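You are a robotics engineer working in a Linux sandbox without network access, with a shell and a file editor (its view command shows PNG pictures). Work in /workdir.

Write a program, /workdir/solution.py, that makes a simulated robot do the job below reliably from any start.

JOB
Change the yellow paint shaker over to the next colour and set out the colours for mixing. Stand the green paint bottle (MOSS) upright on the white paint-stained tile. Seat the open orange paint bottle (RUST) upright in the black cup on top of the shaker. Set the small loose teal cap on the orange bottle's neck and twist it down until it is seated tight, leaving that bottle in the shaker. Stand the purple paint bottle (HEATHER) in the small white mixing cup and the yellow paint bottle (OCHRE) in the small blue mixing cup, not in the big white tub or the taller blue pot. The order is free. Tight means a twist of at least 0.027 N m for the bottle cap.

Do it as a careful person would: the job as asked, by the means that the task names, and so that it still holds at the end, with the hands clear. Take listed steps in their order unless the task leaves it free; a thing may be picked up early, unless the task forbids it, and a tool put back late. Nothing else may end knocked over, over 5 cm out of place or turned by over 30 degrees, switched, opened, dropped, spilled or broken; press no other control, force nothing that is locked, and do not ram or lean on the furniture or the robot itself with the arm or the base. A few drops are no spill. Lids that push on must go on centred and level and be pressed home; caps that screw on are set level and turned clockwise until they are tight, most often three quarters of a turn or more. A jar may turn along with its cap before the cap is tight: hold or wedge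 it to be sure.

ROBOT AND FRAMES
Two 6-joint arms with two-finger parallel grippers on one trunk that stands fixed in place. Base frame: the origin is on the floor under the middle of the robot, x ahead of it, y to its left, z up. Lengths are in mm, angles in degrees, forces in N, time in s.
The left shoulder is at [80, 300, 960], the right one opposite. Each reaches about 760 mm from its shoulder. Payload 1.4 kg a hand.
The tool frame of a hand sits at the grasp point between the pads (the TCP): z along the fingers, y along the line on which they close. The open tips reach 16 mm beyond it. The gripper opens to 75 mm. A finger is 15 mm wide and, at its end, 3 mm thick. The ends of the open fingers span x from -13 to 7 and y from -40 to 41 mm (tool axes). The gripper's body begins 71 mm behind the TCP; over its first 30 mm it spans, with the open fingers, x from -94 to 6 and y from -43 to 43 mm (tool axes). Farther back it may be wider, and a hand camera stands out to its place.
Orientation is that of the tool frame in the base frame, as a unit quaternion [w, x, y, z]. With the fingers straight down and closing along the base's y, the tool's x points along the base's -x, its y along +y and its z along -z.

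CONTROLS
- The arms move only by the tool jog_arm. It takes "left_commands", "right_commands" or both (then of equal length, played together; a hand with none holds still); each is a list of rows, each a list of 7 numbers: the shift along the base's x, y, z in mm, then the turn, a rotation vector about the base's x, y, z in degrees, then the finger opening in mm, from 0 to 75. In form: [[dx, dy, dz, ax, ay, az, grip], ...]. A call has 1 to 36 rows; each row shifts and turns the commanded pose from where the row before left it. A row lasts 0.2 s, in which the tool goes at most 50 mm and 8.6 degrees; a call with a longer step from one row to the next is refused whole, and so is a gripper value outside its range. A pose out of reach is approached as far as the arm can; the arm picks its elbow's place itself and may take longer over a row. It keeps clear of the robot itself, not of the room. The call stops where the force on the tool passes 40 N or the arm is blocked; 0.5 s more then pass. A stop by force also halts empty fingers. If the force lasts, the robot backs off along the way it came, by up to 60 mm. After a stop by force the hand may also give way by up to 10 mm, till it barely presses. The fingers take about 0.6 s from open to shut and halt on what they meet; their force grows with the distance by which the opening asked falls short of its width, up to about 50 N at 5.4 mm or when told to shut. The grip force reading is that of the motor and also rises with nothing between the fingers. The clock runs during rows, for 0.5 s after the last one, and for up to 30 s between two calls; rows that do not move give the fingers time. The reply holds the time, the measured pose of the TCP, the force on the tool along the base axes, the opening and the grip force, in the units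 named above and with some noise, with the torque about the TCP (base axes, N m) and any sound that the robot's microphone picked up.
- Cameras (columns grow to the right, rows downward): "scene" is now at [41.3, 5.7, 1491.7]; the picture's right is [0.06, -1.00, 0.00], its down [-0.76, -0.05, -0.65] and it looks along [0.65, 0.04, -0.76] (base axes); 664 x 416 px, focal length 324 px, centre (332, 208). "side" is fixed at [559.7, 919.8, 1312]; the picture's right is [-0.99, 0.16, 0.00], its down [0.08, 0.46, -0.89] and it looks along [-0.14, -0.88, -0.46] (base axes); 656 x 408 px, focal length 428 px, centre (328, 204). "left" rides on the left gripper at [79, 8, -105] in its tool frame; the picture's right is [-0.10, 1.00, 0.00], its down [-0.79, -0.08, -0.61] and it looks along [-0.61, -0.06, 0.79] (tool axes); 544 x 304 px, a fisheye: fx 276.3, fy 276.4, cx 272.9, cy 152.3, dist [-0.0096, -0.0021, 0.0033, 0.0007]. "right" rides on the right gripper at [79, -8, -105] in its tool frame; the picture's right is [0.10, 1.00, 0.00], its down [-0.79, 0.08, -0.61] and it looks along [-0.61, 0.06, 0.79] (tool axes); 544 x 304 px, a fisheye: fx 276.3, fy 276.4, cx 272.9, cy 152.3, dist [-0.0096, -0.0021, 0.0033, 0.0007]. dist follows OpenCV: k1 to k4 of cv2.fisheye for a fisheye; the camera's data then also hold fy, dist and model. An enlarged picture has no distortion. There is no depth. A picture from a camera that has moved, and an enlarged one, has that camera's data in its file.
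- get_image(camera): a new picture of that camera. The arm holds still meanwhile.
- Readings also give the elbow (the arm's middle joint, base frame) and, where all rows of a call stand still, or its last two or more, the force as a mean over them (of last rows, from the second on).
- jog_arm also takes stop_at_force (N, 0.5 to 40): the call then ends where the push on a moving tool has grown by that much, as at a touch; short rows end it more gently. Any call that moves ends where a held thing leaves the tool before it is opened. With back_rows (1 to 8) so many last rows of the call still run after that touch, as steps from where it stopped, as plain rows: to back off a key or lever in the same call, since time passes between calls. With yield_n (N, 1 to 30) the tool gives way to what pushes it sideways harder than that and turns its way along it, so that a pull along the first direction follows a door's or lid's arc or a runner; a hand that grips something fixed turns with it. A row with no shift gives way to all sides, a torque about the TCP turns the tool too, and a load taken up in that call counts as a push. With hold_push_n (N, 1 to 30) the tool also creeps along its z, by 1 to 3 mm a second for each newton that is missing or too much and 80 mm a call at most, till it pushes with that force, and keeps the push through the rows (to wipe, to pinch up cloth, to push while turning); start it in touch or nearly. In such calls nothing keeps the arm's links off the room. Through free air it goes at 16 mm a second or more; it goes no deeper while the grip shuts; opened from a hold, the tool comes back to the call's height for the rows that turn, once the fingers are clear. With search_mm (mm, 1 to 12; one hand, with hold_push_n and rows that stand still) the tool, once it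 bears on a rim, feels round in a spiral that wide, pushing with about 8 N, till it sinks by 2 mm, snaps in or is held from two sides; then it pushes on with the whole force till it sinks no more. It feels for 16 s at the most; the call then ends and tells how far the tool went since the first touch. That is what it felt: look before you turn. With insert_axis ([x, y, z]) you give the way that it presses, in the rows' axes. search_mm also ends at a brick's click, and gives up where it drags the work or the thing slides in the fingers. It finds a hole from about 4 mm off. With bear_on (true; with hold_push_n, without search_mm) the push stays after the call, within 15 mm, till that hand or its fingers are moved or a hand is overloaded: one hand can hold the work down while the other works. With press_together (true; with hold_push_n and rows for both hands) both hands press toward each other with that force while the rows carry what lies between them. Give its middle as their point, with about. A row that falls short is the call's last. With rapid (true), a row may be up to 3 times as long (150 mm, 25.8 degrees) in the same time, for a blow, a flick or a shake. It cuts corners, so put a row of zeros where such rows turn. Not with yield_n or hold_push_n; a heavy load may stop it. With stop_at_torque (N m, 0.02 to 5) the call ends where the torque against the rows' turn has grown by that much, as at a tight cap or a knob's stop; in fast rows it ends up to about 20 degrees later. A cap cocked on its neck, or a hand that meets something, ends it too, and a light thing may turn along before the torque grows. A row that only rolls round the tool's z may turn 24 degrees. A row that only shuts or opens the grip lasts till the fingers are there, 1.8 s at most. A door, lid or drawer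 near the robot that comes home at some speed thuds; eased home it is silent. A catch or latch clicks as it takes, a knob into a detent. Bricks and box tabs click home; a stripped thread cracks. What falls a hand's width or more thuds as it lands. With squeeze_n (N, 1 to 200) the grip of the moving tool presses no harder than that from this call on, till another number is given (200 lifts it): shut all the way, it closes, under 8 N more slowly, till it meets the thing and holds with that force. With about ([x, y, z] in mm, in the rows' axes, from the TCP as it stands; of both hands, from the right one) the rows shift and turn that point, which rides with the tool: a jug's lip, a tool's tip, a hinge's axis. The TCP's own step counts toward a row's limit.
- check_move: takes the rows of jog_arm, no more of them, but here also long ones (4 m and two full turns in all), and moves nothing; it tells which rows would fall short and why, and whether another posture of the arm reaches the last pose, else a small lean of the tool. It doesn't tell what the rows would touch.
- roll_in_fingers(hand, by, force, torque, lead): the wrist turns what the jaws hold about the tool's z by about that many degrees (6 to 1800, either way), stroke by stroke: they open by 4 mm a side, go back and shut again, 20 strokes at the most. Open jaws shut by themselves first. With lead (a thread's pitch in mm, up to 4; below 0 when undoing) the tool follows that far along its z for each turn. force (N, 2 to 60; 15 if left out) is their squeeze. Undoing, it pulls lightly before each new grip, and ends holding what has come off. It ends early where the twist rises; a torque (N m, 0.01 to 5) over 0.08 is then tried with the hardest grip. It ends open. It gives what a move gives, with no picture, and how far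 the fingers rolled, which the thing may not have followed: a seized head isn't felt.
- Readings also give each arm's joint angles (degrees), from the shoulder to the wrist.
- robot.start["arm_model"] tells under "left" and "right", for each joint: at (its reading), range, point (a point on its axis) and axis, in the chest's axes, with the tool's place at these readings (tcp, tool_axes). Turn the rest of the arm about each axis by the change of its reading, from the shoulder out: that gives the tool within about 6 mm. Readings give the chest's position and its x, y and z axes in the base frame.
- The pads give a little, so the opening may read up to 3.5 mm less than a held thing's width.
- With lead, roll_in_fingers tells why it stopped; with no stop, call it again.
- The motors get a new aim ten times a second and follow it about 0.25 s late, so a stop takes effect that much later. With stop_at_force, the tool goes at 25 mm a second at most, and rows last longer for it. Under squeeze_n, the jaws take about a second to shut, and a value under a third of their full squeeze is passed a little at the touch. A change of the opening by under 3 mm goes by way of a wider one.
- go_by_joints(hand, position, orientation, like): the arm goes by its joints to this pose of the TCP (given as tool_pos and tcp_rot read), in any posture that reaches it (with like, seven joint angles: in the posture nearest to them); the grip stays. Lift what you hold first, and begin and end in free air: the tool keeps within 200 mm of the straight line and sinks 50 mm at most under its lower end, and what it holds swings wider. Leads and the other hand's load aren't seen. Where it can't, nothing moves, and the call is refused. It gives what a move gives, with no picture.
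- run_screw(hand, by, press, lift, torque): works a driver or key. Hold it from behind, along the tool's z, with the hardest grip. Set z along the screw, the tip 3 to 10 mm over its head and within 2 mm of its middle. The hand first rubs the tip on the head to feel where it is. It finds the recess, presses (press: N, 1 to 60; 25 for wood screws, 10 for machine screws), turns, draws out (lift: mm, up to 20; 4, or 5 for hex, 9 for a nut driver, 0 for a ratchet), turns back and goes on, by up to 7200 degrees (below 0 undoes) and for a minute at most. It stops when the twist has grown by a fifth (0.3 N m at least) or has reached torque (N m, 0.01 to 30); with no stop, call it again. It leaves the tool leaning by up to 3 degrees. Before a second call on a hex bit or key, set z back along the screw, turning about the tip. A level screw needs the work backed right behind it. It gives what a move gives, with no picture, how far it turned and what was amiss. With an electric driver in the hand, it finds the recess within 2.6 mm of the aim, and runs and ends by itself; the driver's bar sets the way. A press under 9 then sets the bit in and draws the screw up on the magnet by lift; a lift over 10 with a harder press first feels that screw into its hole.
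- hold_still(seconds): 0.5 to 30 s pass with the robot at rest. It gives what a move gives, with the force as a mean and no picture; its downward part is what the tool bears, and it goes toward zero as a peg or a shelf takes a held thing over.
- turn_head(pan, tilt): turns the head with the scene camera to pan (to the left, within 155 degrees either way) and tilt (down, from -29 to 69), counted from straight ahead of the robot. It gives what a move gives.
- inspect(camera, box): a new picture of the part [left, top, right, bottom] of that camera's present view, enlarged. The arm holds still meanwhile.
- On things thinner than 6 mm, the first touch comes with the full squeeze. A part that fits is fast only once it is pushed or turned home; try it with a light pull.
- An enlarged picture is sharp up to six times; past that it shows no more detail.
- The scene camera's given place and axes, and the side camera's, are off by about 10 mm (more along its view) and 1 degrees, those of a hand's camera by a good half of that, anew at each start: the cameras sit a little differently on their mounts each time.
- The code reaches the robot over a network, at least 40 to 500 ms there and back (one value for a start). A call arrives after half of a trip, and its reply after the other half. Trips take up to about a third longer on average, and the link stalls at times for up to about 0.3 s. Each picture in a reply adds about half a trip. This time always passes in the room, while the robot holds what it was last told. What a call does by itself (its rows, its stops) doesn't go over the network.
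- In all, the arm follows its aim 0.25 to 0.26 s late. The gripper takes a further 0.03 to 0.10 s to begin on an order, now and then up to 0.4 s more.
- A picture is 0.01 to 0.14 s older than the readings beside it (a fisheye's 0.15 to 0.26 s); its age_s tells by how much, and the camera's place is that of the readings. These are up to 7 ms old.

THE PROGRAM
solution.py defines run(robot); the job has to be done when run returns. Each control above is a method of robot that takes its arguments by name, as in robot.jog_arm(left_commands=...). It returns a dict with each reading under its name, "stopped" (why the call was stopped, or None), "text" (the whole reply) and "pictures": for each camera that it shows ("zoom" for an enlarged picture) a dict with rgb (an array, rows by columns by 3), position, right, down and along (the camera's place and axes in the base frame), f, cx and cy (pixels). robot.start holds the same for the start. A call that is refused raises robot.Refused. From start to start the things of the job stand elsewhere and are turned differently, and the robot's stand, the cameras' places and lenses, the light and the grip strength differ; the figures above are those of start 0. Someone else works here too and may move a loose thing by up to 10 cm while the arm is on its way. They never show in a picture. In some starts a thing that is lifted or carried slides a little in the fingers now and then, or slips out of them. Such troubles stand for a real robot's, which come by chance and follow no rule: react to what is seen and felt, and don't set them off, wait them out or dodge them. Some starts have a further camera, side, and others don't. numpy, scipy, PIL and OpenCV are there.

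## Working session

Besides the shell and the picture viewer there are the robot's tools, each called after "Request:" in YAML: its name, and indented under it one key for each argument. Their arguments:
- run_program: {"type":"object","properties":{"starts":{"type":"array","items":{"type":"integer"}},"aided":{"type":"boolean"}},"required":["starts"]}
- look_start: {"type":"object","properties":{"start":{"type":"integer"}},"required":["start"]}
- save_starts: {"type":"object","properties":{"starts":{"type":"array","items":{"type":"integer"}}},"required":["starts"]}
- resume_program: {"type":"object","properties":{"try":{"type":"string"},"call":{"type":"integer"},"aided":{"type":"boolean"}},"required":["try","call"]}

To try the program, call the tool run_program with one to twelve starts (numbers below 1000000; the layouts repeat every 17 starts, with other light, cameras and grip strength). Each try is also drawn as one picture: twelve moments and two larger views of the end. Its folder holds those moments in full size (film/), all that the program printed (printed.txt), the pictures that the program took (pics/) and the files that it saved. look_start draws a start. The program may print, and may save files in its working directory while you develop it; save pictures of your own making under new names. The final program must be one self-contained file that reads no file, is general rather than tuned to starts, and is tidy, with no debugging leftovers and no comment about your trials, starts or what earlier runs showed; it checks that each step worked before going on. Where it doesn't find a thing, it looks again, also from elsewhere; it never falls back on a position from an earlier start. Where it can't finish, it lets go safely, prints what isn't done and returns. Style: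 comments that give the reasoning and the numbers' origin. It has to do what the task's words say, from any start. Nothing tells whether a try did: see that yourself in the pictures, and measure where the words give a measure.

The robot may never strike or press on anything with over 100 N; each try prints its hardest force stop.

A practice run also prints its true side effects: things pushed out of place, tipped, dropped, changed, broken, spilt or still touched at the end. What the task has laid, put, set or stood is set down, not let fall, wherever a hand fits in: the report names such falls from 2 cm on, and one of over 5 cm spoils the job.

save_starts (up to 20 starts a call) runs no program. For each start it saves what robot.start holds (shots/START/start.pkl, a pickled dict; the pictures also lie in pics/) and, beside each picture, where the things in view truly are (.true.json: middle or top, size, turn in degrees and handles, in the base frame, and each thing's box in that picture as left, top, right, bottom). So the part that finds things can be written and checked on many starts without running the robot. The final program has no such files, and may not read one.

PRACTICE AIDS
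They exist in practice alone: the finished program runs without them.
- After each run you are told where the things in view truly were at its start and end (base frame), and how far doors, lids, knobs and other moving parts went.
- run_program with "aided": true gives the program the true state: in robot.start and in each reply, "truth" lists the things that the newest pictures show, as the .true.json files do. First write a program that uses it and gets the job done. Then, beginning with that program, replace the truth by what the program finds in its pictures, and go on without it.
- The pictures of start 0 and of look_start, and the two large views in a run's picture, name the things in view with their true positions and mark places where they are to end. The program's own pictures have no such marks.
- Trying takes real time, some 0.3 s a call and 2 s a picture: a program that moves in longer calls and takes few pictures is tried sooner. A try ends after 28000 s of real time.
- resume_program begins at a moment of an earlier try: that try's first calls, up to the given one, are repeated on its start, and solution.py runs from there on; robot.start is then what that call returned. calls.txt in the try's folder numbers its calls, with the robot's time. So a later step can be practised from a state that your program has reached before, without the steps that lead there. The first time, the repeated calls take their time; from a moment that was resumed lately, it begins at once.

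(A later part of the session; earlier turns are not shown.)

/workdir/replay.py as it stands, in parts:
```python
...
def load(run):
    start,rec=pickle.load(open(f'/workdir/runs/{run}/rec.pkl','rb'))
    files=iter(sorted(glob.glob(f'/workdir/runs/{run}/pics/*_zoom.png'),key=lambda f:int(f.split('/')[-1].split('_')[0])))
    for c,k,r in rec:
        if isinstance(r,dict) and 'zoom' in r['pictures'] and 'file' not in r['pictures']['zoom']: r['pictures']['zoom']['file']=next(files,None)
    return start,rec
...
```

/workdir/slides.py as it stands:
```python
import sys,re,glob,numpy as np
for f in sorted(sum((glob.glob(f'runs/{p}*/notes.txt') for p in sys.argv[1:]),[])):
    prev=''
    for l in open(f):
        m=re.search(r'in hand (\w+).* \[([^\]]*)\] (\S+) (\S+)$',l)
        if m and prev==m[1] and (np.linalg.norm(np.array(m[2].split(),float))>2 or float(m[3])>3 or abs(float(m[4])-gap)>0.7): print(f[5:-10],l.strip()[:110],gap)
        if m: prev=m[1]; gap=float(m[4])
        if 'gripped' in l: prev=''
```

Request:
run_program:
  starts: [20,21,22,23,24,25,26,27,28,29,10,6]
  aided: true

```text
start 20: the program ran to its end; ended at 632 s after 323 calls; force stops 0; side effects: none; picture: runs/017_start20/film.png
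truly, at the start (base frame, mm): paint bottle middle [520.0, 150.0, 900.0], turned -90.0 degrees; palette tile middle [479.0, 389.0, 803.0], turned -90.0 degrees; paint bottle middle [555.0, 286.0, 834.0], turned 98.0 degrees; paint shaker cup top [520.0, 150.0, 866.0], turned -90.0 degrees; paint bottle middle [480.0, -400.0, 834.0], turned -90.0 degrees; mixing cup middle [581.0, -397.0, 821.0], turned -69.0 degrees; paint bottle middle [480.0, -260.0, 834.0], turned -90.0 degrees; mixing cup middle [720.0, -229.0, 821.0], turned -42.0 degrees; bottle cap middle [480.0, -260.0, 863.0], turned -90.0 degrees; bottle cap middle [460.0, 250.0, 811.0], turned -90.0 degrees; bottle cap middle [520.0, 150.0, 929.0], turned -90.0 degrees; bottle cap middle [480.0, -400.0, 863.0], turned -90.0 degrees; shaker cup middle [520.0, 150.0, 865.0], slid to -0.0 (shut 0.0, open 4.0); paint shaker middle [520.0, 150.0, 828.0], turned -90.0 degrees
truly, at the end (base frame, mm): paint bottle middle [476.0, 388.0, 841.0], turned -58.0 degrees; palette tile middle [479.0, 389.0, 803.0], turned -90.0 degrees; paint bottle middle [517.0, 151.0, 900.0], turned 81.0 degrees; paint shaker cup top [520.0, 150.0, 866.0], turned -90.0 degrees; paint bottle middle [579.0, -395.0, 838.0], turned -90.0 degrees; mixing cup middle [581.0, -396.0, 821.0], turned -69.0 degrees; paint bottle middle [717.0, -230.0, 838.0], turned -90.0 degrees; mixing cup middle [720.0, -231.0, 821.0], turned -42.0 degrees; bottle cap middle [476.0, 388.0, 870.0], turned -58.0 degrees
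truly, parts that move: shaker cup slides from 0 (shut) to 4 (open) mm: -0 at the start, -0 to 0.1 on the way, -0 at the end; top bench drawer unit drawer slides from 0 (shut) to 475 (open) mm: 0 at the start, 0 to 0 on the way, 0 at the end; second bench drawer unit drawer slides from 0 (shut) to 475 (open) mm: 0 at the start, 0 to 0 on the way, 0 at the end
The cap turned by 356 degrees and then held against 0.08 N m.
The job is done.

start 21: the program ran to its end; ended at 984 s after 573 calls; force stops 0; side effects: mix cup tipped; mix cup on the floor; paint ochre on the floor; paint ochre/cap on the floor; mix cup was pushed out of place; mix cup was dropped, not set down; picture: runs/017_start21/film.png
truly, at the start (base frame, mm): paint bottle middle [520.0, 200.0, 900.0], turned -90.0 degrees; palette tile middle [506.0, 527.0, 803.0], turned -151.0 degrees; paint bottle middle [552.0, 292.0, 834.0], turned 168.0 degrees; paint shaker cup top [520.0, 200.0, 866.0], turned -90.0 degrees; paint bottle middle [480.0, -350.0, 834.0], turned -90.0 degrees; mixing cup middle [596.0, -343.0, 821.0], turned -58.0 degrees; paint bottle middle [480.0, -210.0, 834.0], turned -90.0 degrees; mixing cup middle [471.0, -88.0, 821.0], turned 97.0 degrees; bottle cap middle [480.0, -350.0, 863.0], turned -90.0 degrees; bottle cap middle [480.0, -210.0, 863.0], turned -90.0 degrees; bottle cap middle [460.0, 300.0, 811.0], turned -90.0 degrees; bottle cap middle [520.0, 200.0, 929.0], turned -90.0 degrees; shaker cup middle [520.0, 200.0, 865.0], slid to -0.0 (shut 0.0, open 4.0); paint shaker middle [520.0, 200.0, 828.0], turned -90.0 degrees
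truly, at the end (base frame, mm): paint bottle middle [505.0, 526.0, 841.0], turned -50.0 degrees; palette tile middle [506.0, 527.0, 803.0], turned -151.0 degrees; paint bottle middle [517.0, 200.0, 900.0], turned 168.0 degrees; paint shaker cup top [520.0, 200.0, 866.0], turned -90.0 degrees; paint bottle middle [591.0, -343.0, 838.0], turned -80.0 degrees; mixing cup middle [594.0, -343.0, 821.0], turned -59.0 degrees; paint bottle middle [184.0, -593.0, 13.0], turned 65.0 degrees; mixing cup middle [426.0, -235.0, 21.0], turned 90.0 degrees; bottle cap middle [505.0, 526.0, 870.0], turned -50.0 degrees
truly, parts that move: shaker cup slides from 0 (shut) to 4 (open) mm: -0 at the start, -0 to 0.2 on the way, -0 at the end; second bench drawer unit drawer slides from 0 (shut) to 475 (open) mm: 0 at the start, 0 to 0 on the way, 0 at the end
The cap turned by 367 degrees and then held against 0.08 N m.
Setback while trying to stand the yellow bottle in the blue cup: the yellow bottle is nowhere to be seen.
Setback while trying to stand the yellow bottle in the blue cup: the yellow bottle is nowhere to be seen.
Setback while trying to stand the yellow bottle in the blue cup: the yellow bottle is nowhere to be seen.
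Setback while trying to stand the yellow bottle in the blue cup: the yellow bottle is nowhere to be seen.
Setback while trying to stand the yellow bottle in the blue cup: the yellow bottle is nowhere to be seen.
Not done: stand the yellow bottle in the blue cup.

start 22: the program ran to its end; ended at 579 s after 303 calls; force stops 0; side effects: none; picture: runs/017_start22/film.png
truly, at the start (base frame, mm): paint bottle middle [520.0, 200.0, 900.0], turned -90.0 degrees; palette tile middle [531.0, 476.0, 803.0], turned -162.0 degrees; paint bottle middle [582.0, 313.0, 834.0], turned -118.0 degrees; paint shaker cup top [520.0, 200.0, 866.0], turned -90.0 degrees; paint bottle middle [480.0, -350.0, 834.0], turned -90.0 degrees; mixing cup middle [701.0, -294.0, 821.0], turned -134.0 degrees; paint bottle middle [480.0, -210.0, 834.0], turned -90.0 degrees; mixing cup middle [607.0, -288.0, 821.0], turned 36.0 degrees; bottle cap middle [480.0, -210.0, 863.0], turned -90.0 degrees; bottle cap middle [460.0, 300.0, 811.0], turned -90.0 degrees; bottle cap middle [480.0, -350.0, 863.0], turned -90.0 degrees; bottle cap middle [520.0, 200.0, 929.0], turned -90.0 degrees; shaker cup middle [520.0, 200.0, 865.0], slid to -0.0 (shut 0.0, open 4.0); paint shaker middle [520.0, 200.0, 828.0], turned -90.0 degrees
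truly, at the end (base frame, mm): paint bottle middle [530.0, 477.0, 841.0], turned -61.0 degrees; palette tile middle [531.0, 476.0, 803.0], turned -162.0 degrees; paint bottle middle [519.0, 202.0, 900.0], turned -127.0 degrees; paint shaker cup top [520.0, 200.0, 866.0], turned -90.0 degrees; paint bottle middle [700.0, -292.0, 838.0], turned -81.0 degrees; mixing cup middle [700.0, -293.0, 821.0], turned -136.0 degrees; paint bottle middle [603.0, -286.0, 838.0], turned -101.0 degrees; mixing cup middle [605.0, -287.0, 821.0], turned 35.0 degrees; bottle cap middle [530.0, 477.0, 870.0], turned -61.0 degrees
truly, parts that move: shaker cup slides from 0 (shut) to 4 (open) mm: -0 at the start, -0 to 0.1 on the way, -0 at the end; second bench drawer unit drawer slides from 0 (shut) to 475 (open) mm: 0 at the start, 0 to 0 on the way, 0 at the end
The cap turned by 363 degrees and then held against 0.08 N m.
The job is done.

start 23: the program ran to its end; ended at 1118 s after 567 calls; force stops 0; side effects: mix cup tipped; paint ochre on the floor; paint ochre/cap on the floor; mix cup was pushed out of place; mix cup was dropped, not set down; picture: runs/017_start23/film.png
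truly, at the start (base frame, mm): paint bottle middle [520.0, 150.0, 900.0], turned -90.0 degrees; palette tile middle [408.0, 390.0, 803.0], turned -174.0 degrees; paint bottle middle [519.0, 243.0, 834.0], turned 17.0 degrees; paint shaker cup top [520.0, 150.0, 866.0], turned -90.0 degrees; paint bottle middle [480.0, -400.0, 834.0], turned -90.0 degrees; mixing cup middle [642.0, -384.0, 821.0], turned -77.0 degrees; paint bottle middle [480.0, -260.0, 834.0], turned -90.0 degrees; mixing cup middle [594.0, -219.0, 821.0], turned -31.0 degrees; bottle cap middle [480.0, -260.0, 863.0], turned -90.0 degrees; bottle cap middle [460.0, 250.0, 811.0], turned -90.0 degrees; bottle cap middle [480.0, -400.0, 863.0], turned -90.0 degrees; shaker cup middle [520.0, 150.0, 865.0], slid to -0.0 (shut 0.0, open 4.0); bottle cap middle [520.0, 150.0, 929.0], turned -90.0 degrees; paint shaker middle [520.0, 150.0, 828.0], turned -90.0 degrees; left-hand brick wing wall middle [695.0, 376.0, 806.0], turned -87.0 degrees; right-hand brick wing wall middle [690.0, 446.0, 806.0], turned -93.0 degrees
truly, at the end (base frame, mm): paint bottle middle [406.0, 392.0, 841.0], turned -55.0 degrees; palette tile middle [408.0, 390.0, 803.0], turned -174.0 degrees; paint bottle middle [518.0, 152.0, 900.0], turned -2.0 degrees; paint shaker cup top [520.0, 150.0, 866.0], turned -90.0 degrees; paint bottle middle [641.0, -384.0, 838.0], turned -89.0 degrees; mixing cup middle [642.0, -384.0, 821.0], turned -76.0 degrees; paint bottle middle [4.0, -544.0, 13.0], turned -76.0 degrees; mixing cup middle [301.0, -129.0, 21.0], turned 109.0 degrees; bottle cap middle [406.0, 392.0, 870.0], turned -55.0 degrees
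truly, parts that move: shaker cup slides from 0 (shut) to 4 (open) mm: -0 at the start, -0 to 0.2 on the way, -0 at the end; second bench drawer unit drawer slides from 0 (shut) to 475 (open) mm: 0 at the start, 0 to 0 on the way, 0 at the end
The cap turned by 363 degrees and then held against 0.08 N m.
Setback while trying to stand the yellow bottle in the blue cup: the yellow bottle is nowhere to be seen.
Setback while trying to stand the yellow bottle in the blue cup: the yellow bottle is nowhere to be seen.
Setback while trying to stand the yellow bottle in the blue cup: the yellow bottle is nowhere to be seen.
Setback while trying to stand the yellow bottle in the blue cup: the yellow bottle is nowhere to be seen.
Setback while trying to stand the yellow bottle in the blue cup: the yellow bottle is nowhere to be seen.
Not done: stand the yellow bottle in the blue cup.

start 24: the program ran to its end; ended at 1253 s after 717 calls; force stops 0; side effects: mix cup tipped; mix cup was pushed out of place; paint ochre/cap was dropped, not set down; picture: runs/017_start24/film.png
truly, at the start (base frame, mm): paint bottle middle [520.0, 150.0, 900.0], turned -90.0 degrees; palette tile middle [535.0, 407.0, 803.0], turned -91.0 degrees; paint bottle middle [575.0, 322.0, 834.0], turned -138.0 degrees; paint shaker cup top [520.0, 150.0, 866.0], turned -90.0 degrees; paint bottle middle [480.0, -400.0, 834.0], turned -90.0 degrees; mixing cup middle [634.0, -442.0, 821.0], turned 63.0 degrees; paint bottle middle [480.0, -260.0, 834.0], turned -90.0 degrees; mixing cup middle [571.0, -101.0, 821.0], turned 50.0 degrees; bottle cap middle [460.0, 250.0, 811.0], turned -90.0 degrees; bottle cap middle [520.0, 150.0, 929.0], turned -90.0 degrees; shaker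 cup middle [520.0, 150.0, 865.0], slid to -0.0 (shut 0.0, open 4.0); bottle cap middle [480.0, -260.0, 863.0], turned -90.0 degrees; paint shaker middle [520.0, 150.0, 828.0], turned -90.0 degrees; bottle cap middle [480.0, -400.0, 863.0], turned -90.0 degrees
truly, at the end (base frame, mm): paint bottle middle [533.0, 408.0, 841.0], turned -68.0 degrees; palette tile middle [535.0, 407.0, 803.0], turned -91.0 degrees; paint bottle middle [518.0, 151.0, 900.0], turned -157.0 degrees; paint shaker cup top [520.0, 150.0, 866.0], turned -90.0 degrees; paint bottle middle [631.0, -442.0, 838.0], turned -81.0 degrees; mixing cup middle [633.0, -442.0, 821.0], turned 62.0 degrees; paint bottle middle [418.0, -355.0, 834.0], turned 116.0 degrees; mixing cup middle [676.0, -342.0, 821.0], turned 13.0 degrees; bottle cap middle [418.0, -355.0, 863.0], turned 116.0 degrees
truly, parts that move: shaker cup slides from 0 (shut) to 4 (open) mm: -0 at the start, -0 to 0.2 on the way, -0 at the end; second bench drawer unit drawer slides from 0 (shut) to 475 (open) mm: 0 at the start, 0 to 0 on the way, 0 at the end; top bench drawer unit drawer slides from 0 (shut) to 475 (open) mm: 0 at the start, 0 to 0 on the way, 0 at the end
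The cap turned by 361 degrees and then held against 0.08 N m.
Setback while trying to stand the yellow bottle in the blue cup: the yellow bottle is nowhere to be seen.
Setback while trying to stand the yellow bottle in the blue cup: the yellow bottle is nowhere to be seen.
Setback while trying to stand the yellow bottle in the blue cup: the right arm fell short.
Setback while trying to stand the yellow bottle in the blue cup: the blue cup does not stay where it was.
Not done: stand the yellow bottle in the blue cup.

start 25: the program ran to its end; ended at 637 s after 332 calls; force stops 0; side effects: none; picture: runs/017_start25/film.png
truly, at the start (base frame, mm): paint bottle middle [520.0, 150.0, 900.0], turned -90.0 degrees; palette tile middle [438.0, 414.0, 803.0], turned -79.0 degrees; paint bottle middle [449.0, 292.0, 834.0], turned -121.0 degrees; paint shaker cup top [520.0, 150.0, 866.0], turned -90.0 degrees; paint bottle middle [480.0, -400.0, 834.0], turned -90.0 degrees; mixing cup middle [566.0, -353.0, 821.0], turned -3.0 degrees; paint bottle middle [480.0, -260.0, 834.0], turned -90.0 degrees; mixing cup middle [516.0, -194.0, 821.0], turned -83.0 degrees; bottle cap middle [480.0, -260.0, 863.0], turned -90.0 degrees; bottle cap middle [460.0, 250.0, 811.0], turned -90.0 degrees; bottle cap middle [480.0, -400.0, 863.0], turned -90.0 degrees; bottle cap middle [520.0, 150.0, 929.0], turned -90.0 degrees; shaker cup middle [520.0, 150.0, 865.0], slid to -0.0 (shut 0.0, open 4.0); paint shaker middle [520.0, 150.0, 828.0], turned -90.0 degrees
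truly, at the end (base frame, mm): paint bottle middle [436.0, 412.0, 841.0], turned -61.0 degrees; palette tile middle [438.0, 414.0, 803.0], turned -79.0 degrees; paint bottle middle [517.0, 152.0, 900.0], turned -139.0 degrees; paint shaker cup top [520.0, 150.0, 866.0], turned -90.0 degrees; paint bottle middle [564.0, -353.0, 838.0], turned -88.0 degrees; mixing cup middle [566.0, -353.0, 821.0], turned -3.0 degrees; paint bottle middle [516.0, -196.0, 838.0], turned -91.0 degrees; mixing cup middle [516.0, -195.0, 821.0], turned -83.0 degrees; bottle cap middle [436.0, 412.0, 870.0], turned -61.0 degrees
truly, parts that move: shaker cup slides from 0 (shut) to 4 (open) mm: -0 at the start, -0 to 0.1 on the way, -0 at the end; second bench drawer unit drawer slides from 0 (shut) to 475 (open) mm: 0 at the start, 0 to 0 on the way, 0 at the end
The cap turned by 366 degrees and then held against 0.08 N m.
Setback while trying to stand the purple bottle in the white cup: the right arm stopped in row 9 (right hand): the held thing left the tool; the commanded pose is now the measured one.
The job is done.

start 26: the program ran to its end; ended at 715 s after 313 calls; force stops 0; side effects: none; picture: runs/017_start26/film.png
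truly, at the start (base frame, mm): paint bottle middle [520.0, 200.0, 900.0], turned -90.0 degrees; palette tile middle [477.0, 501.0, 803.0], turned -24.0 degrees; paint bottle middle [545.0, 284.0, 834.0], turned 160.0 degrees; paint shaker cup top [520.0, 200.0, 866.0], turned -90.0 degrees; paint bottle middle [480.0, -350.0, 834.0], turned -90.0 degrees; mixing cup middle [471.0, -272.0, 821.0], turned -163.0 degrees; paint bottle middle [480.0, -210.0, 834.0], turned -90.0 degrees; mixing cup middle [586.0, -45.0, 821.0], turned 17.0 degrees; bottle cap middle [480.0, -350.0, 863.0], turned -90.0 degrees; bottle cap middle [480.0, -210.0, 863.0], turned -90.0 degrees; bottle cap middle [460.0, 300.0, 811.0], turned -90.0 degrees; bottle cap middle [520.0, 200.0, 929.0], turned -90.0 degrees; top bench drawer unit drawer middle [643.0, -80.0, 623.0], slid to 0.0 (shut 0.0, open 475.0); shaker cup middle [520.0, 200.0, 865.0], slid to -0.0 (shut 0.0, open 4.0); paint shaker middle [520.0, 200.0, 828.0], turned -90.0 degrees
truly, at the end (base frame, mm): paint bottle middle [475.0, 500.0, 841.0], turned -55.0 degrees; palette tile middle [477.0, 501.0, 803.0], turned -24.0 degrees; paint bottle middle [518.0, 202.0, 900.0], turned -180.0 degrees; paint shaker cup top [520.0, 200.0, 866.0], turned -90.0 degrees; paint bottle middle [471.0, -271.0, 838.0], turned -79.0 degrees; mixing cup middle [471.0, -272.0, 821.0], turned -163.0 degrees; paint bottle middle [585.0, -46.0, 838.0], turned -140.0 degrees; mixing cup middle [586.0, -45.0, 821.0], turned 17.0 degrees; bottle cap middle [475.0, 500.0, 870.0], turned -55.0 degrees
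truly, parts that move: top bench drawer unit drawer slides from 0 (shut) to 475 (open) mm: 0 at the start, 0 to 0 on the way, 0 at the end; shaker cup slides from 0 (shut) to 4 (open) mm: -0 at the start, -0 to 0.1 on the way, -0 at the end; second bench drawer unit drawer slides from 0 (shut) to 475 (open) mm: 0 at the start, 0 to 0 on the way, 0 at the end
The cap turned by 366 degrees and then held against 0.08 N m.
The job is done.

start 27: the program did not end by itself; ended at 437 s after 251 calls; force stops 0; side effects: none; picture: runs/017_start27/film.png
truly, at the start (base frame, mm): paint bottle middle [520.0, 150.0, 900.0], turned -90.0 degrees; palette tile middle [492.0, 457.0, 803.0], turned 174.0 degrees; paint bottle middle [552.0, 249.0, 834.0], turned 155.0 degrees; paint shaker cup top [520.0, 150.0, 866.0], turned -90.0 degrees; paint bottle middle [480.0, -400.0, 834.0], turned -90.0 degrees; mixing cup middle [572.0, -365.0, 821.0], turned -1.0 degrees; paint bottle middle [480.0, -260.0, 834.0], turned -90.0 degrees; mixing cup middle [628.0, -267.0, 821.0], turned -59.0 degrees; bottle cap middle [480.0, -260.0, 863.0], turned -90.0 degrees; bottle cap middle [460.0, 250.0, 811.0], turned -90.0 degrees; bottle cap middle [520.0, 150.0, 929.0], turned -90.0 degrees; bottle cap middle [480.0, -400.0, 863.0], turned -90.0 degrees; shaker cup middle [520.0, 150.0, 865.0], slid to -0.0 (shut 0.0, open 4.0); paint shaker middle [520.0, 150.0, 828.0], turned -90.0 degrees
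truly, at the end (base frame, mm): paint bottle middle [492.0, 457.0, 841.0], turned -45.0 degrees; palette tile middle [492.0, 457.0, 803.0], turned 174.0 degrees; paint bottle middle [518.0, 152.0, 900.0], turned 133.0 degrees; paint shaker cup top [520.0, 150.0, 866.0], turned -90.0 degrees; paint bottle middle [480.0, -400.0, 834.0], turned -90.0 degrees; mixing cup middle [572.0, -365.0, 821.0], turned -1.0 degrees; paint bottle middle [480.0, -260.0, 834.0], turned -90.0 degrees; mixing cup middle [628.0, -267.0, 821.0], turned -59.0 degrees; bottle cap middle [492.0, 457.0, 870.0], turned -45.0 degrees; bottle cap middle [480.0, -400.0, 863.0], turned -90.0 degrees
truly, parts that move: shaker cup slides from 0 (shut) to 4 (open) mm: -0 at the start, -0 to 0.1 on the way, -0 at the end
The cap turned by 364 degrees and then held against 0.08 N m.

start 28: the program ran to its end; ended at 1135 s after 596 calls; force stops 0; side effects: mix cup tipped; paint heather on the floor; paint heather/cap on the floor; mix cup was pushed out of place; mix cup was dropped, not set down; picture: runs/017_start28/film.png
truly, at the start (base frame, mm): paint bottle middle [520.0, 200.0, 900.0], turned -90.0 degrees; palette tile middle [483.0, 455.0, 803.0], turned -32.0 degrees; paint bottle middle [514.0, 319.0, 834.0], turned -161.0 degrees; paint shaker cup top [520.0, 200.0, 866.0], turned -90.0 degrees; paint bottle middle [480.0, -350.0, 834.0], turned -90.0 degrees; mixing cup middle [491.0, -278.0, 821.0], turned 112.0 degrees; paint bottle middle [480.0, -210.0, 834.0], turned -90.0 degrees; mixing cup middle [689.0, -130.0, 821.0], turned -59.0 degrees; bottle cap middle [480.0, -210.0, 863.0], turned -90.0 degrees; bottle cap middle [460.0, 300.0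, 811.0], turned -90.0 degrees; bottle cap middle [480.0, -350.0, 863.0], turned -90.0 degrees; bottle cap middle [520.0, 200.0, 929.0], turned -90.0 degrees; shaker cup middle [520.0, 200.0, 865.0], slid to -0.0 (shut 0.0, open 4.0); paint shaker middle [520.0, 200.0, 828.0], turned -90.0 degrees
truly, at the end (base frame, mm): paint bottle middle [481.0, 455.0, 841.0], turned -61.0 degrees; palette tile middle [483.0, 455.0, 803.0], turned -32.0 degrees; paint bottle middle [518.0, 201.0, 900.0], turned -172.0 degrees; paint shaker cup top [520.0, 200.0, 866.0], turned -90.0 degrees; paint bottle middle [337.0, -557.0, 13.0], turned -103.0 degrees; mixing cup middle [-164.0, -794.0, 21.0], turned -38.0 degrees; paint bottle middle [688.0, -130.0, 838.0], turned -98.0 degrees; mixing cup middle [689.0, -130.0, 821.0], turned -59.0 degrees; bottle cap middle [481.0, 455.0, 870.0], turned -61.0 degrees
truly, parts that move: shaker cup slides from 0 (shut) to 4 (open) mm: -0 at the start, -0 to 0.1 on the way, -0 at the end; top bench drawer unit drawer slides from 0 (shut) to 475 (open) mm: 0 at the start, 0 to 0 on the way, 0 at the end; second bench drawer unit drawer slides from 0 (shut) to 475 (open) mm: 0 at the start, 0 to 0 on the way, 0 at the end
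The cap turned by 376 degrees and then held against 0.08 N m.
Setback while trying to stand the purple bottle in the white cup: the white cup is nowhere to be seen.
Setback while trying to stand the yellow bottle in the blue cup: the yellow bottle is not where it was.
Setback while trying to stand the yellow bottle in the blue cup: the yellow bottle is not where it was.
Setback while trying to stand the purple bottle in the white cup: no hand can take the purple bottle from where it is to the white cup.
Setback while trying to stand the purple bottle in the white cup: the white cup is nowhere to be seen.
Setback while trying to stand the purple bottle in the white cup: the white cup is nowhere to be seen.
Setback while trying to stand the purple bottle in the white cup: no hand can take the purple bottle from where it is to the white cup.
Not done: stand the purple bottle in the white cup.

start 29: the program ran to its end; ended at 1702 s after 878 calls; force stops 0; side effects: mix cup tipped; paint heather on the floor; paint heather/cap on the floor; mix cup was pushed out of place; mix cup was dropped, not set down; picture: runs/017_start29/film.png
truly, at the start (base frame, mm): paint bottle middle [520.0, 200.0, 900.0], turned -90.0 degrees; palette tile middle [501.0, 427.0, 803.0], turned 67.0 degrees; paint bottle middle [511.0, 282.0, 834.0], turned 50.0 degrees; paint shaker cup top [520.0, 200.0, 866.0], turned -90.0 degrees; paint bottle middle [480.0, -350.0, 834.0], turned -90.0 degrees; mixing cup middle [673.0, -385.0, 821.0], turned -107.0 degrees; paint bottle middle [480.0, -210.0, 834.0], turned -90.0 degrees; mixing cup middle [663.0, -184.0, 821.0], turned 48.0 degrees; bottle cap middle [520.0, 200.0, 929.0], turned -90.0 degrees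; bottle cap middle [460.0, 300.0, 811.0], turned -90.0 degrees; shaker cup middle [520.0, 200.0, 865.0], slid to -0.0 (shut 0.0, open 4.0); bottle cap middle [480.0, -210.0, 863.0], turned -90.0 degrees; paint shaker middle [520.0, 200.0, 828.0], turned -90.0 degrees; bottle cap middle [480.0, -350.0, 863.0], turned -90.0 degrees
truly, at the end (base frame, mm): paint bottle middle [499.0, 426.0, 841.0], turned -63.0 degrees; palette tile middle [501.0, 427.0, 803.0], turned 67.0 degrees; paint bottle middle [390.0, -184.0, 834.0], turned 42.0 degrees; paint shaker cup top [520.0, 200.0, 866.0], turned -90.0 degrees; paint bottle middle [210.0, -826.0, 13.0], turned 108.0 degrees; mixing cup middle [-201.0, -365.0, 21.0], turned -167.0 degrees; paint bottle middle [661.0, -185.0, 838.0], turned -95.0 degrees; mixing cup middle [663.0, -184.0, 821.0], turned 48.0 degrees; bottle cap middle [499.0, 426.0, 870.0], turned -63.0 degrees
truly, parts that move: shaker cup slides from 0 (shut) to 4 (open) mm: -0 at the start, -0 to 0.1 on the way, -0 at the end; second bench drawer unit drawer slides from 0 (shut) to 475 (open) mm: 0 at the start, 0 to 0 on the way, 0 at the end
The cap turned by 365 degrees and then held against 0.08 N m.
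Setback while trying to stand the purple bottle in the white cup: no hand can take the purple bottle from where it is to the white cup.
Setback while trying to stand the yellow bottle in the blue cup: the yellow bottle is not where it was.
Setback while trying to stand the yellow bottle in the blue cup: the yellow bottle is not where it was.
Setback while trying to stand the purple bottle in the white cup: no hand can take the purple bottle from where it is to the white cup.
Setback while trying to stand the purple bottle in the white cup: no hand can take the purple bottle from where it is to the white cup.
Setback while trying to stand the purple bottle in the white cup: the purple bottle cannot be set there as it is held.
Setback while trying to seat the orange bottle in the shaker: the orange bottle is nowhere to be seen.
Setback while trying to seat the orange bottle in the shaker: the orange bottle is nowhere to be seen.
Setback while trying to seat the orange bottle in the shaker: the orange bottle is nowhere to be seen.
Setback while trying to seat the orange bottle in the shaker: the orange bottle is nowhere to be seen.
Setback while trying to seat the orange bottle in the shaker: the orange bottle is nowhere to be seen.
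Setback while trying to stand the purple bottle in the white cup: the white cup is nowhere to be seen.
Not done: seat the orange bottle in the shaker; set the cap on the orange bottle; twist the cap tight; stand the purple bottle in the white cup.

start 10: the program ran to its end; ended at 527 s after 301 calls; force stops 0; side effects: none; picture: runs/017_start10/film.png
truly, at the start (base frame, mm): paint bottle middle [520.0, 150.0, 900.0], turned -90.0 degrees; palette tile middle [492.0, 457.0, 803.0], turned 174.0 degrees; paint bottle middle [552.0, 249.0, 834.0], turned 155.0 degrees; paint shaker cup top [520.0, 150.0, 866.0], turned -90.0 degrees; paint bottle middle [480.0, -400.0, 834.0], turned -90.0 degrees; mixing cup middle [572.0, -365.0, 821.0], turned -1.0 degrees; paint bottle middle [480.0, -260.0, 834.0], turned -90.0 degrees; mixing cup middle [628.0, -267.0, 821.0], turned -59.0 degrees; bottle cap middle [480.0, -260.0, 863.0], turned -90.0 degrees; bottle cap middle [480.0, -400.0, 863.0], turned -90.0 degrees; bottle cap middle [460.0, 250.0, 811.0], turned -90.0 degrees; bottle cap middle [520.0, 150.0, 929.0], turned -90.0 degrees; shaker cup middle [520.0, 150.0, 865.0], slid to -0.0 (shut 0.0, open 4.0); paint shaker middle [520.0, 150.0, 828.0], turned -90.0 degrees
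truly, at the end (base frame, mm): paint bottle middle [491.0, 457.0, 841.0], turned -45.0 degrees; palette tile middle [492.0, 457.0, 803.0], turned 174.0 degrees; paint bottle middle [519.0, 150.0, 900.0], turned 135.0 degrees; paint shaker cup top [520.0, 150.0, 866.0], turned -90.0 degrees; paint bottle middle [597.0, -356.0, 838.0], turned -80.0 degrees; mixing cup middle [594.0, -357.0, 821.0], turned -2.0 degrees; paint bottle middle [625.0, -267.0, 838.0], turned -99.0 degrees; mixing cup middle [627.0, -268.0, 821.0], turned -58.0 degrees; bottle cap middle [491.0, 457.0, 870.0], turned -45.0 degrees
truly, parts that move: shaker cup slides from 0 (shut) to 4 (open) mm: -0 at the start, -0 to 0.2 on the way, -0 at the end; second bench drawer unit drawer slides from 0 (shut) to 475 (open) mm: 0 at the start, 0 to 0 on the way, 0 at the end
The cap turned by 368 degrees and then held against 0.08 N m.
The job is done.

start 6: the program ran to its end; ended at 514 s after 304 calls; force stops 0; side effects: none; picture: runs/017_start6/film.png
truly, at the start (base frame, mm): paint bottle middle [520.0, 150.0, 900.0], turned -90.0 degrees; palette tile middle [408.0, 390.0, 803.0], turned -174.0 degrees; paint bottle middle [519.0, 243.0, 834.0], turned 17.0 degrees; paint shaker cup top [520.0, 150.0, 866.0], turned -90.0 degrees; paint bottle middle [480.0, -400.0, 834.0], turned -90.0 degrees; mixing cup middle [642.0, -384.0, 821.0], turned -77.0 degrees; paint bottle middle [480.0, -260.0, 834.0], turned -90.0 degrees; mixing cup middle [594.0, -219.0, 821.0], turned -31.0 degrees; bottle cap middle [460.0, 250.0, 811.0], turned -90.0 degrees; bottle cap middle [520.0, 150.0, 929.0], turned -90.0 degrees; shaker cup middle [520.0, 150.0, 865.0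], slid to -0.0 (shut 0.0, open 4.0); bottle cap middle [480.0, -260.0, 863.0], turned -90.0 degrees; paint shaker middle [520.0, 150.0, 828.0], turned -90.0 degrees; bottle cap middle [480.0, -400.0, 863.0], turned -90.0 degrees
truly, at the end (base frame, mm): paint bottle middle [406.0, 389.0, 841.0], turned -55.0 degrees; palette tile middle [408.0, 390.0, 803.0], turned -174.0 degrees; paint bottle middle [519.0, 153.0, 900.0], turned 9.0 degrees; paint shaker cup top [520.0, 150.0, 866.0], turned -90.0 degrees; paint bottle middle [639.0, -385.0, 838.0], turned -88.0 degrees; mixing cup middle [642.0, -384.0, 821.0], turned -76.0 degrees; paint bottle middle [592.0, -220.0, 838.0], turned -90.0 degrees; mixing cup middle [593.0, -219.0, 821.0], turned -31.0 degrees; bottle cap middle [406.0, 389.0, 870.0], turned -55.0 degrees
truly, parts that move: shaker cup slides from 0 (shut) to 4 (open) mm: -0 at the start, -0 to 0.3 on the way, -0 at the end; second bench drawer unit drawer slides from 0 (shut) to 475 (open) mm: 0 at the start, 0 to 0 on the way, 0 at the end
The cap turned by 363 degrees and then held against 0.08 N m.
The job is done.
```

```bash
cd /workdir; tail -8 runs/017_start27/notes.txt | cut -c1-250; tail -5 runs/017_start27/printed.txt; ls runs/017_start27; tail -3 runs/017_start27/calls.txt | cut -c1-200; echo; grep -n -A34 'STEP stand the yellow' runs/017_start21/notes.txt | head -50 | cut -c1-230
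```

```text
[222 399s] STOPPED stopped in row 6 (left hand): the torque grew by the amount asked; the commanded pose is now the measured one
[222 399s] stroke 361.27 1 16.20 23.70 [0.39 0.97 0.15]
[229 409s] STOPPED stopped in row 3 (left hand): the torque grew by the amount asked; the commanded pose is now the measured one
[229 409s] stroke 363.78 2 16.50 23.70 [ 0.52 1.01 -0.37]
[233 414s] TRUTH bottle[518,152,900]t0y133 cap[518,152,929]t0y-68
[233 414s] cap gap [-0.03 0.12 0.02] 0.68 0.87 1.51
[237 422s] travel left 0 0
[238 427s] travel right 0 0
The cap turned by 364 degrees and then held against 0.08 N m.
calls.txt
film
film.png
notes.txt
pics
printed.txt
solution.py
249 436.3 s inspect
250 436.5 s inspect
251 436.8 s inspect

198:[276 462s] STEP stand the yellow bottle in the blue cup
199-[276 462s] plan yellow bottle 3.63 ('right', (36, 6.5, 25, 0), 30, 10)
200-[276 462s] travel right 0 0
201-[279 469s] TRUTH cap[591,-343,867]t0y-80
202-[279 469s] confirm yellow bottle 1.48 [-0.06 -0.02 0. ] 0.00 0.86
203-[280 469s] reg right [ 0.97 -0.62 1.24]
204-[280 469s] steer by yellow bottle 1.50 [-0.35 0.29 -0.34] -0.30 1.00
205-[282 472s] reg right [0.08 0.24 0.29]
206-[282 472s] steer by yellow bottle 1.44 [-0.03 0.01 -0.05] -0.57 1.00
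207-[286 480s] gripped yellow bottle [ 0.05 -0.3 0.83] 24.10
208-[287 480s] in hand yellow bottle 1.38 [ 0.63 -0.16 -0.37] 0.56 24.10
209-[288 483s] carry [[468, -205, 22], [466, -180, 22], [464, -156, 32], [462, -132, 62], [460, -108, 62], [457, -83, 61]]
210-[290 487s] TRUTH bottle[468,-91,896]t1y-70 cap[468,-91,925]t1y-70
211-[290 487s] confirm blue cup 1.48 [-0.02 -0.08 0. ] 0.00 0.98
212-[291 487s] TRUTH cap[469,-91,925]t1y-70
213-[291 487s] reg right [ 0.1 -0.77 -0.28]
214-[291 487s] steer by blue cup 1.26 [ 0.57 -0.13 0.37] 3.81 0.89
215-[292 487s] TRUTH bottle[469,-91,897]t1y-70
216-[292 487s] in hand yellow bottle 1.45 [ 0.09 0.01 -0.12] 0.04 24.10
217-[293 489s] come to 60 [ 1.15 -0.33 61.06]
218-[294 492s] come to 14 [-0.23 -0.64 15.24]
219-[295 492s] TRUTH bottle[469,-89,854]t0y-70 cap[469,-89,882]t0y-70
220-[295 492s] in hand yellow bottle 1.50 [-0.29 0.01 0.05] 0.38 24.10
221-[296 492s] reg right [0.3 0.45 0.53]
222-[296 492s] steer by blue cup 1.00 [ 0.27 -0.35 0.04] 1.93 0.60
223-[297 492s] confirm blue cup 1.44 [ 0.09 -0.03 0. ] 0.00 0.55
224-[298 492s] reg right [0.08 0.11 0.12]
225-[298 492s] steer by blue cup 1.05 [ 0.32 -0.34 0.1 ] 1.63 0.60
226-[299 495s] come to 7 [-1.49 0.06 7.15]
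227-[300 497s] come to 4 [-2.1 -0.71 2.99]
228-[304 510s] travel right 0 0
229-[306 514s] TRUTH bottle[126,-560,992]t40y-165 cup[119,-547,977]t23y0 cap[133,-576,1014]t40y-165
230-[313 514s] confirm shaker 1.75 [0.04 0.04 0. ] 0.00 1.00
231-[313 514s] confirm tile 2.00 [-0.03 -0.02 0. ] 0.00 1.00
232-[313 514s] confirm white cup 1.58 [-0.13 0. 0. ] 0.00 1.00
--
241:[313 514s] STEP stand the yellow bottle in the blue cup
242-[316 521s] TRUTH bottle[125,-560,992]t40y-165
243-[323 524s] TRUTH bottle[125,-559,992]t40y-165
244-[323 524s] seek yellow bottle [] None
245-[323 524s] seek blue cup [] None
246-[325 528s] TRUTH cup[119,-546,977]t24y0
247-[325 528s] reg left [-1.53 -0.95 -1.27]
248-[327 532s] TRUTH cap[132,-576,1014]t40y-165
249-[327 532s] reg left [-0.33 -1.41 -0.09]
250-[329 536s] TRUTH cup[118,-546,977]t24y0 cap[132,-575,1014]t40y-165
251-[329 536s] reg left [-0.9 0.49 -1.39]
252-[331 539s] reg left [0.27 1.23 0.92]
253-[333 543s] TRUTH cap[132,-575,1013]t40y-165
254-[333 543s] reg left [ 0.2 0.19 -0.27]
```

```bash
cd /workdir && cat > calls.py <<'EOF'
import sys,pickle,numpy as np
np.set_printoptions(precision=1,suppress=True,linewidth=200)
st,rec=pickle.load(open(f'/workdir/runs/{sys.argv[1]}/rec.pkl','rb'))
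for i in range(int(sys.argv[2]),int(sys.argv[3])+1):
    c,k,r=rec[i-1]
    if c!='jog_arm': print(i,c); continue
    s='left' if 'left_commands' in k else 'right'; rows=np.array(k[s+'_commands'])
    print(i,s,len(rows),'sum',rows[:,:3].sum(0),'grip %.1f'%rows[-1,6],{a:b for a,b in k.items() if 'comm' not in a},'pos',np.array(r[s+'_tool_pos']),'gap',r[s+'_finger_gap'],'gf',r[s+'_grasp_force'],'F',np.array(r[s+'_force']),r['stopped'] or '')
EOF
python3 calls.py 017_start21 298 305; python3 calls.py 017_start21 260 268; cat pic.py; ls runs/017_start21/film
```

```text
298 inspect
299 right 7 sum [-0.1 -0.8 -7.7] grip 0.0 {} pos [462.7 -86.9 860.2] gap 24.1 gf 9.4 F [-1.9 -1.3 -0.4] 
300 right 6 sum [ 0.8 -1.5 -3. ] grip 0.0 {} pos [462.2 -87.7 856. ] gap 24.1 gf 9.3 F [-1.6 -0.8 -0.9] 
301 right 2 sum [0. 0. 0.] grip 30.1 {'squeeze_n': 200} pos [463.1 -87.8 856.5] gap 29.4 gf 0.1 F [-1.2 -0.2  0.1] 
302 right 9 sum [-0.4  0.  17.5] grip 30.1 {} pos [461.6 -89.3 866.5] gap 30.0 gf 0.0 F [ 1.5  1.6 -2.8] 
303 right 2 sum [0. 0. 0.] grip 39.1 {'squeeze_n': 200} pos [461.7 -89.1 866.8] gap 31.1 gf 0.0 F [ 1.1  2.1 -1.5] 
304 right 12 sum [-40.9 -24.   73.9] grip 39.1 {} pos [ 421.3 -112.9  942.6] gap 31.1 gf 0.0 F [ 1.3  1.5 -0.8] 
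305 right 21 sum [-304.  -447.7   70.2] grip 39.1 {} pos [ 120.3 -559.4 1015.5] gap 31.4 gf 0.0 F [ 1.  -2.   0.1] 
260 right 5 sum [ 0.  -0.4  0.5] grip 0.0 {} pos [ 586.1 -345.9  860.8] gap 24.1 gf 11.0 F [ 5.8 -0.2 -0.7] 
261 right 5 sum [ 0.3 -1.4 -0.8] grip 0.0 {} pos [ 587.2 -346.1  861.3] gap 24.1 gf 11.7 F [ 1.3 -0.2 -0.8] 
262 right 5 sum [ 0.3  0.5 -4.2] grip 0.0 {} pos [ 588.7 -346.2  860.6] gap 24.1 gf 11.5 F [-2.4  0.4  0.3] 
263 right 5 sum [-2.3 -0.4 -0.3] grip 0.0 {} pos [ 586.5 -346.   858.8] gap 24.1 gf 11.2 F [0.4 0.4 0.7] 
264 right 2 sum [0. 0. 0.] grip 30.1 {'squeeze_n': 200} pos [ 586.5 -346.1  858.7] gap 29.4 gf 0.1 F [-3.7  0.6 -0.4] 
265 right 9 sum [ 0.1  0.1 16.2] grip 30.1 {} pos [ 587.5 -346.2  870. ] gap 30.2 gf 0.0 F [ 3.8 -0.8  0. ] 
266 right 2 sum [0. 0. 0.] grip 39.1 {'squeeze_n': 200} pos [ 587.5 -346.1  870.1] gap 39.2 gf 0.1 F [ 3.9  0.3 -0.7] 
267 right 12 sum [-55.5  -1.2  68.5] grip 39.1 {} pos [ 533.6 -347.8  941.8] gap 39.2 gf 0.0 F [ 2.1  0.2 -1. ] 
268 right 18 sum [-413.4 -212.    72.7] grip 39.1 {} pos [ 120.4 -560.3 1015.8] gap 39.2 gf 0.0 F [ 0.5 -0.1  1.2] 
import sys,replay,mont,cv2
run=sys.argv[1]; cols=int(sys.argv[2]); sc=float(sys.argv[3]); st,rec=replay.load(run); ims=[]
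for a in sys.argv[4:]:
    lo,*hi=map(int,a.split('-'))
    for i in range(lo,(hi[0] if hi else lo)+1):
        if i>len(rec): break
        c,k,r=rec[i-1]
        if c=='inspect':
            im=cv2.imread(r['pictures']['zoom']['file']); s=416/im.shape[0]; im=cv2.resize(im,None,fx=min(s,664/im.shape[1]),fy=min(s,664/im.shape[1]),interpolation=cv2.INTER_AREA); im=(255*(im/255)**0.75).astype('uint8'); cv2.putText(im,f"{i} {k['camera']}",(5,22),0,0.8,(0,255,0),2); ims.append(im)
mont.mont(ims,'/workdir/v/a.png',cols,sc); print(len(ims))
00_0s.png
01_46s.png
02_75s.png
03_121s.png
04_173s.png
05_220s.png
06_314s.png
07_391s.png
08_543s.png
09_768s.png
10_856s.png
11_984s.png
```

```bash
cd /workdir && (dmesg 2>/dev/null | tail -5); cat /sys/fs/cgroup/memory.events /sys/fs/cgroup/memory.peak /sys/fs/cgroup/memory.max 2>/dev/null; free -m; df -h /workdir | tail -1; python3 slides.py 017; grep -A26 'STEP stand the purple' runs/017_start25/notes.txt | head -24 | cut -c1-200;  grep -A36 'STEP stand the purple' runs/017_start10/notes.txt | grep -v 'reg r' | head -34 | cut -c1-200
```

```text
               total        used        free      shared  buff/cache   available
Mem:            3984         354        3391          13         471        3630
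Swap:              0           0           0
/dev/vda        252G  6.0G   76G   8% /
017_start10 [245 444s] in hand purple bottle 1.57 [ -4.35 -0.27 -22.17] 0.27 16.70 23.9
017_start24 [64 126s] in hand green bottle 1.54 [ 0.39 0.53 -5.2 ] 0.69 23.80 24.0
017_start6 [244 433s] in hand purple bottle 1.59 [ -0.18 0.07 -15.7 ] 1.33 23.80 24.1
[228 465s] STEP stand the purple bottle in the white cup
[228 465s] plan purple bottle 3.64 ('right', (36, 6.5, 25, 0), 38, -10)
[228 465s] travel right 0 0
[231 474s] confirm purple bottle 1.53 [-0.12 0.1 0. ] 0.00 0.85
[232 474s] reg right [ 0.33 -0.63 1.5 ]
[232 474s] steer by purple bottle 1.64 [-0.05 0.19 -0.12] -0.80 1.00
[234 478s] reg right [-0.09 0.35 -0.19]
[234 478s] steer by purple bottle 1.59 [ 0.06 -0.08 0.17] -0.58 1.00
[238 488s] gripped purple bottle [0.42 0.02 1.11] 24.10
[239 488s] TRUTH bottle[480,-401,835]t0y-90 cap[480,-401,863]t0y-90
[239 488s] in hand purple bottle 1.51 [ 1. -0.17 -0.45] 0.12 24.10
[240 491s] carry [[473, -403, 21], [493, -393, 22], [513, -383, 62], [532, -372, 62], [552, -362, 62]]
[241 494s] STOPPED stopped in row 9 (right hand): the held thing left the tool; the commanded pose is now the measured one
[241 494s] SETBACK the right arm stopped in row 9 (right hand): the held thing left the tool; the commanded pose is now the measured one
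[243 498s] travel right 0 0
[245 502s] TRUTH bottle[489,-390,834]t0y-88 cap[489,-390,863]t0y-88
[252 502s] confirm shaker 1.67 [-0.03 -0.02 0. ] 0.00 1.00
[252 502s] confirm tile 2.00 [-0.08 0.06 0. ] 0.00 1.00
[252 502s] confirm white cup 1.56 [0.04 0.01 0. ] 0.00 1.00
[252 502s] confirm blue cup 1.60 [ 0.06 -0.06 0. ] 0.00 1.00
[252 502s] confirm green bottle 1.45 [-0. 0. 0.] 0.00 1.00
[252 502s] confirm yellow bottle 1.47 [-0. -0. 0.] 0.00 1.00
[252 502s] confirm orange bottle 1.63 [-0.05 -0.01 0. ] 0.00 1.00
[252 502s] confirm cap 1.74 [-0.02 -0.02 0. ] 0.00 1.00
[217 407s] STEP stand the purple bottle in the white cup
[217 407s] plan purple bottle 3.63 ('right', (36, 6.5, 25, 0), 38, -10)
[217 407s] travel right 0 0
[220 413s] confirm purple bottle 1.53 [-0.12 0.01 0. ] 0.00 0.87
[221 413s] steer by purple bottle 1.67 [-0.35 0.23 -0.59] -0.61 1.00
[223 416s] steer by purple bottle 1.61 [ 0.07 -0. 0.17] -0.37 1.00
[229 429s] gripped purple bottle [ 0.33 -0.02 0.17] 23.90
[230 429s] TRUTH bottle[480,-400,835]t0y-90
[230 429s] in hand purple bottle 1.49 [ 1.44 0.1 -0.83] 0.48 23.90
[231 432s] carry [[482, -393, 21], [502, -385, 22], [523, -377, 62], [543, -369, 62], [563, -361, 62]]
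[233 435s] TRUTH bottle[563,-364,872]t0y-90 cup[598,-357,821]t0y-2 cap[564,-364,900]t0y-90
[233 435s] confirm white cup 0.56 [8.25 1.32 0. ] 0.00 1.00
[234 435s] steer by white cup 0.71 [2.24 4.78 1.76] 0.38 0.89
[236 438s] TRUTH bottle[571,-364,973]t12y-90 cup[600,-357,821]t0y-2 cap[565,-364,1001]t12y-90
[241 438s] confirm shaker 1.73 [-0.01 0.02 0. ] 0.00 1.00
[241 438s] confirm tile 1.99 [0. 0.01 0. ] 0.00 1.00
[241 438s] confirm blue cup 1.58 [0. 0.02 0. ] 0.00 1.00
[241 438s] confirm green bottle 1.41 [-0. 0.01 0. ] 0.00 1.00
[241 438s] confirm yellow bottle 1.43 [-0. -0.01 0. ] 0.00 1.00
[241 438s] confirm orange bottle 1.57 [ 0.01 -0.01 0. ] 0.00 1.00
[241 438s] confirm cap 1.72 [-0.01 -0.02 0. ] 0.00 1.00
[241 438s] seek white cup [0. 0. 0.7 0. 1.53] (array([ 601.32, -348.93, 800. ]), 0)
[241 438s] carry [[579, -358, 160], [585, -356, 63], [590, -353, 63], [596, -351, 62], [601, -349, 61]]
[243 444s] TRUTH bottle[591,-357,876]t0y-80 cup[599,-357,821]t0y-2 cap[591,-357,904]t0y-80
[243 444s] confirm white cup 1.37 [-1.02 0.06 0. ] 0.00 1.00
[244 444s] steer by white cup 1.38 [-0.01 0.47 0.01] 0.63 0.98
[245 444s] TRUTH cap[592,-357,904]t0y-80
[245 444s] in hand purple bottle 1.57 [ -4.35 -0.27 -22.17] 0.27 16.70
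[246 448s] carry [[593, -349, 60], [600, -349, 61]]
[252 458s] come to 60 [-0.44 0.16 57.22]
[253 461s] come to 11 [-1.66 0.36 9.26]
[254 461s] TRUTH bottle[596,-357,847]t0y-80 cup[594,-357,821]t0y-2 cap[596,-357,875]t0y-80
[254 461s] in hand purple bottle 1.75 [-0.16 -0.17 -0.26] 0.15 16.70
```

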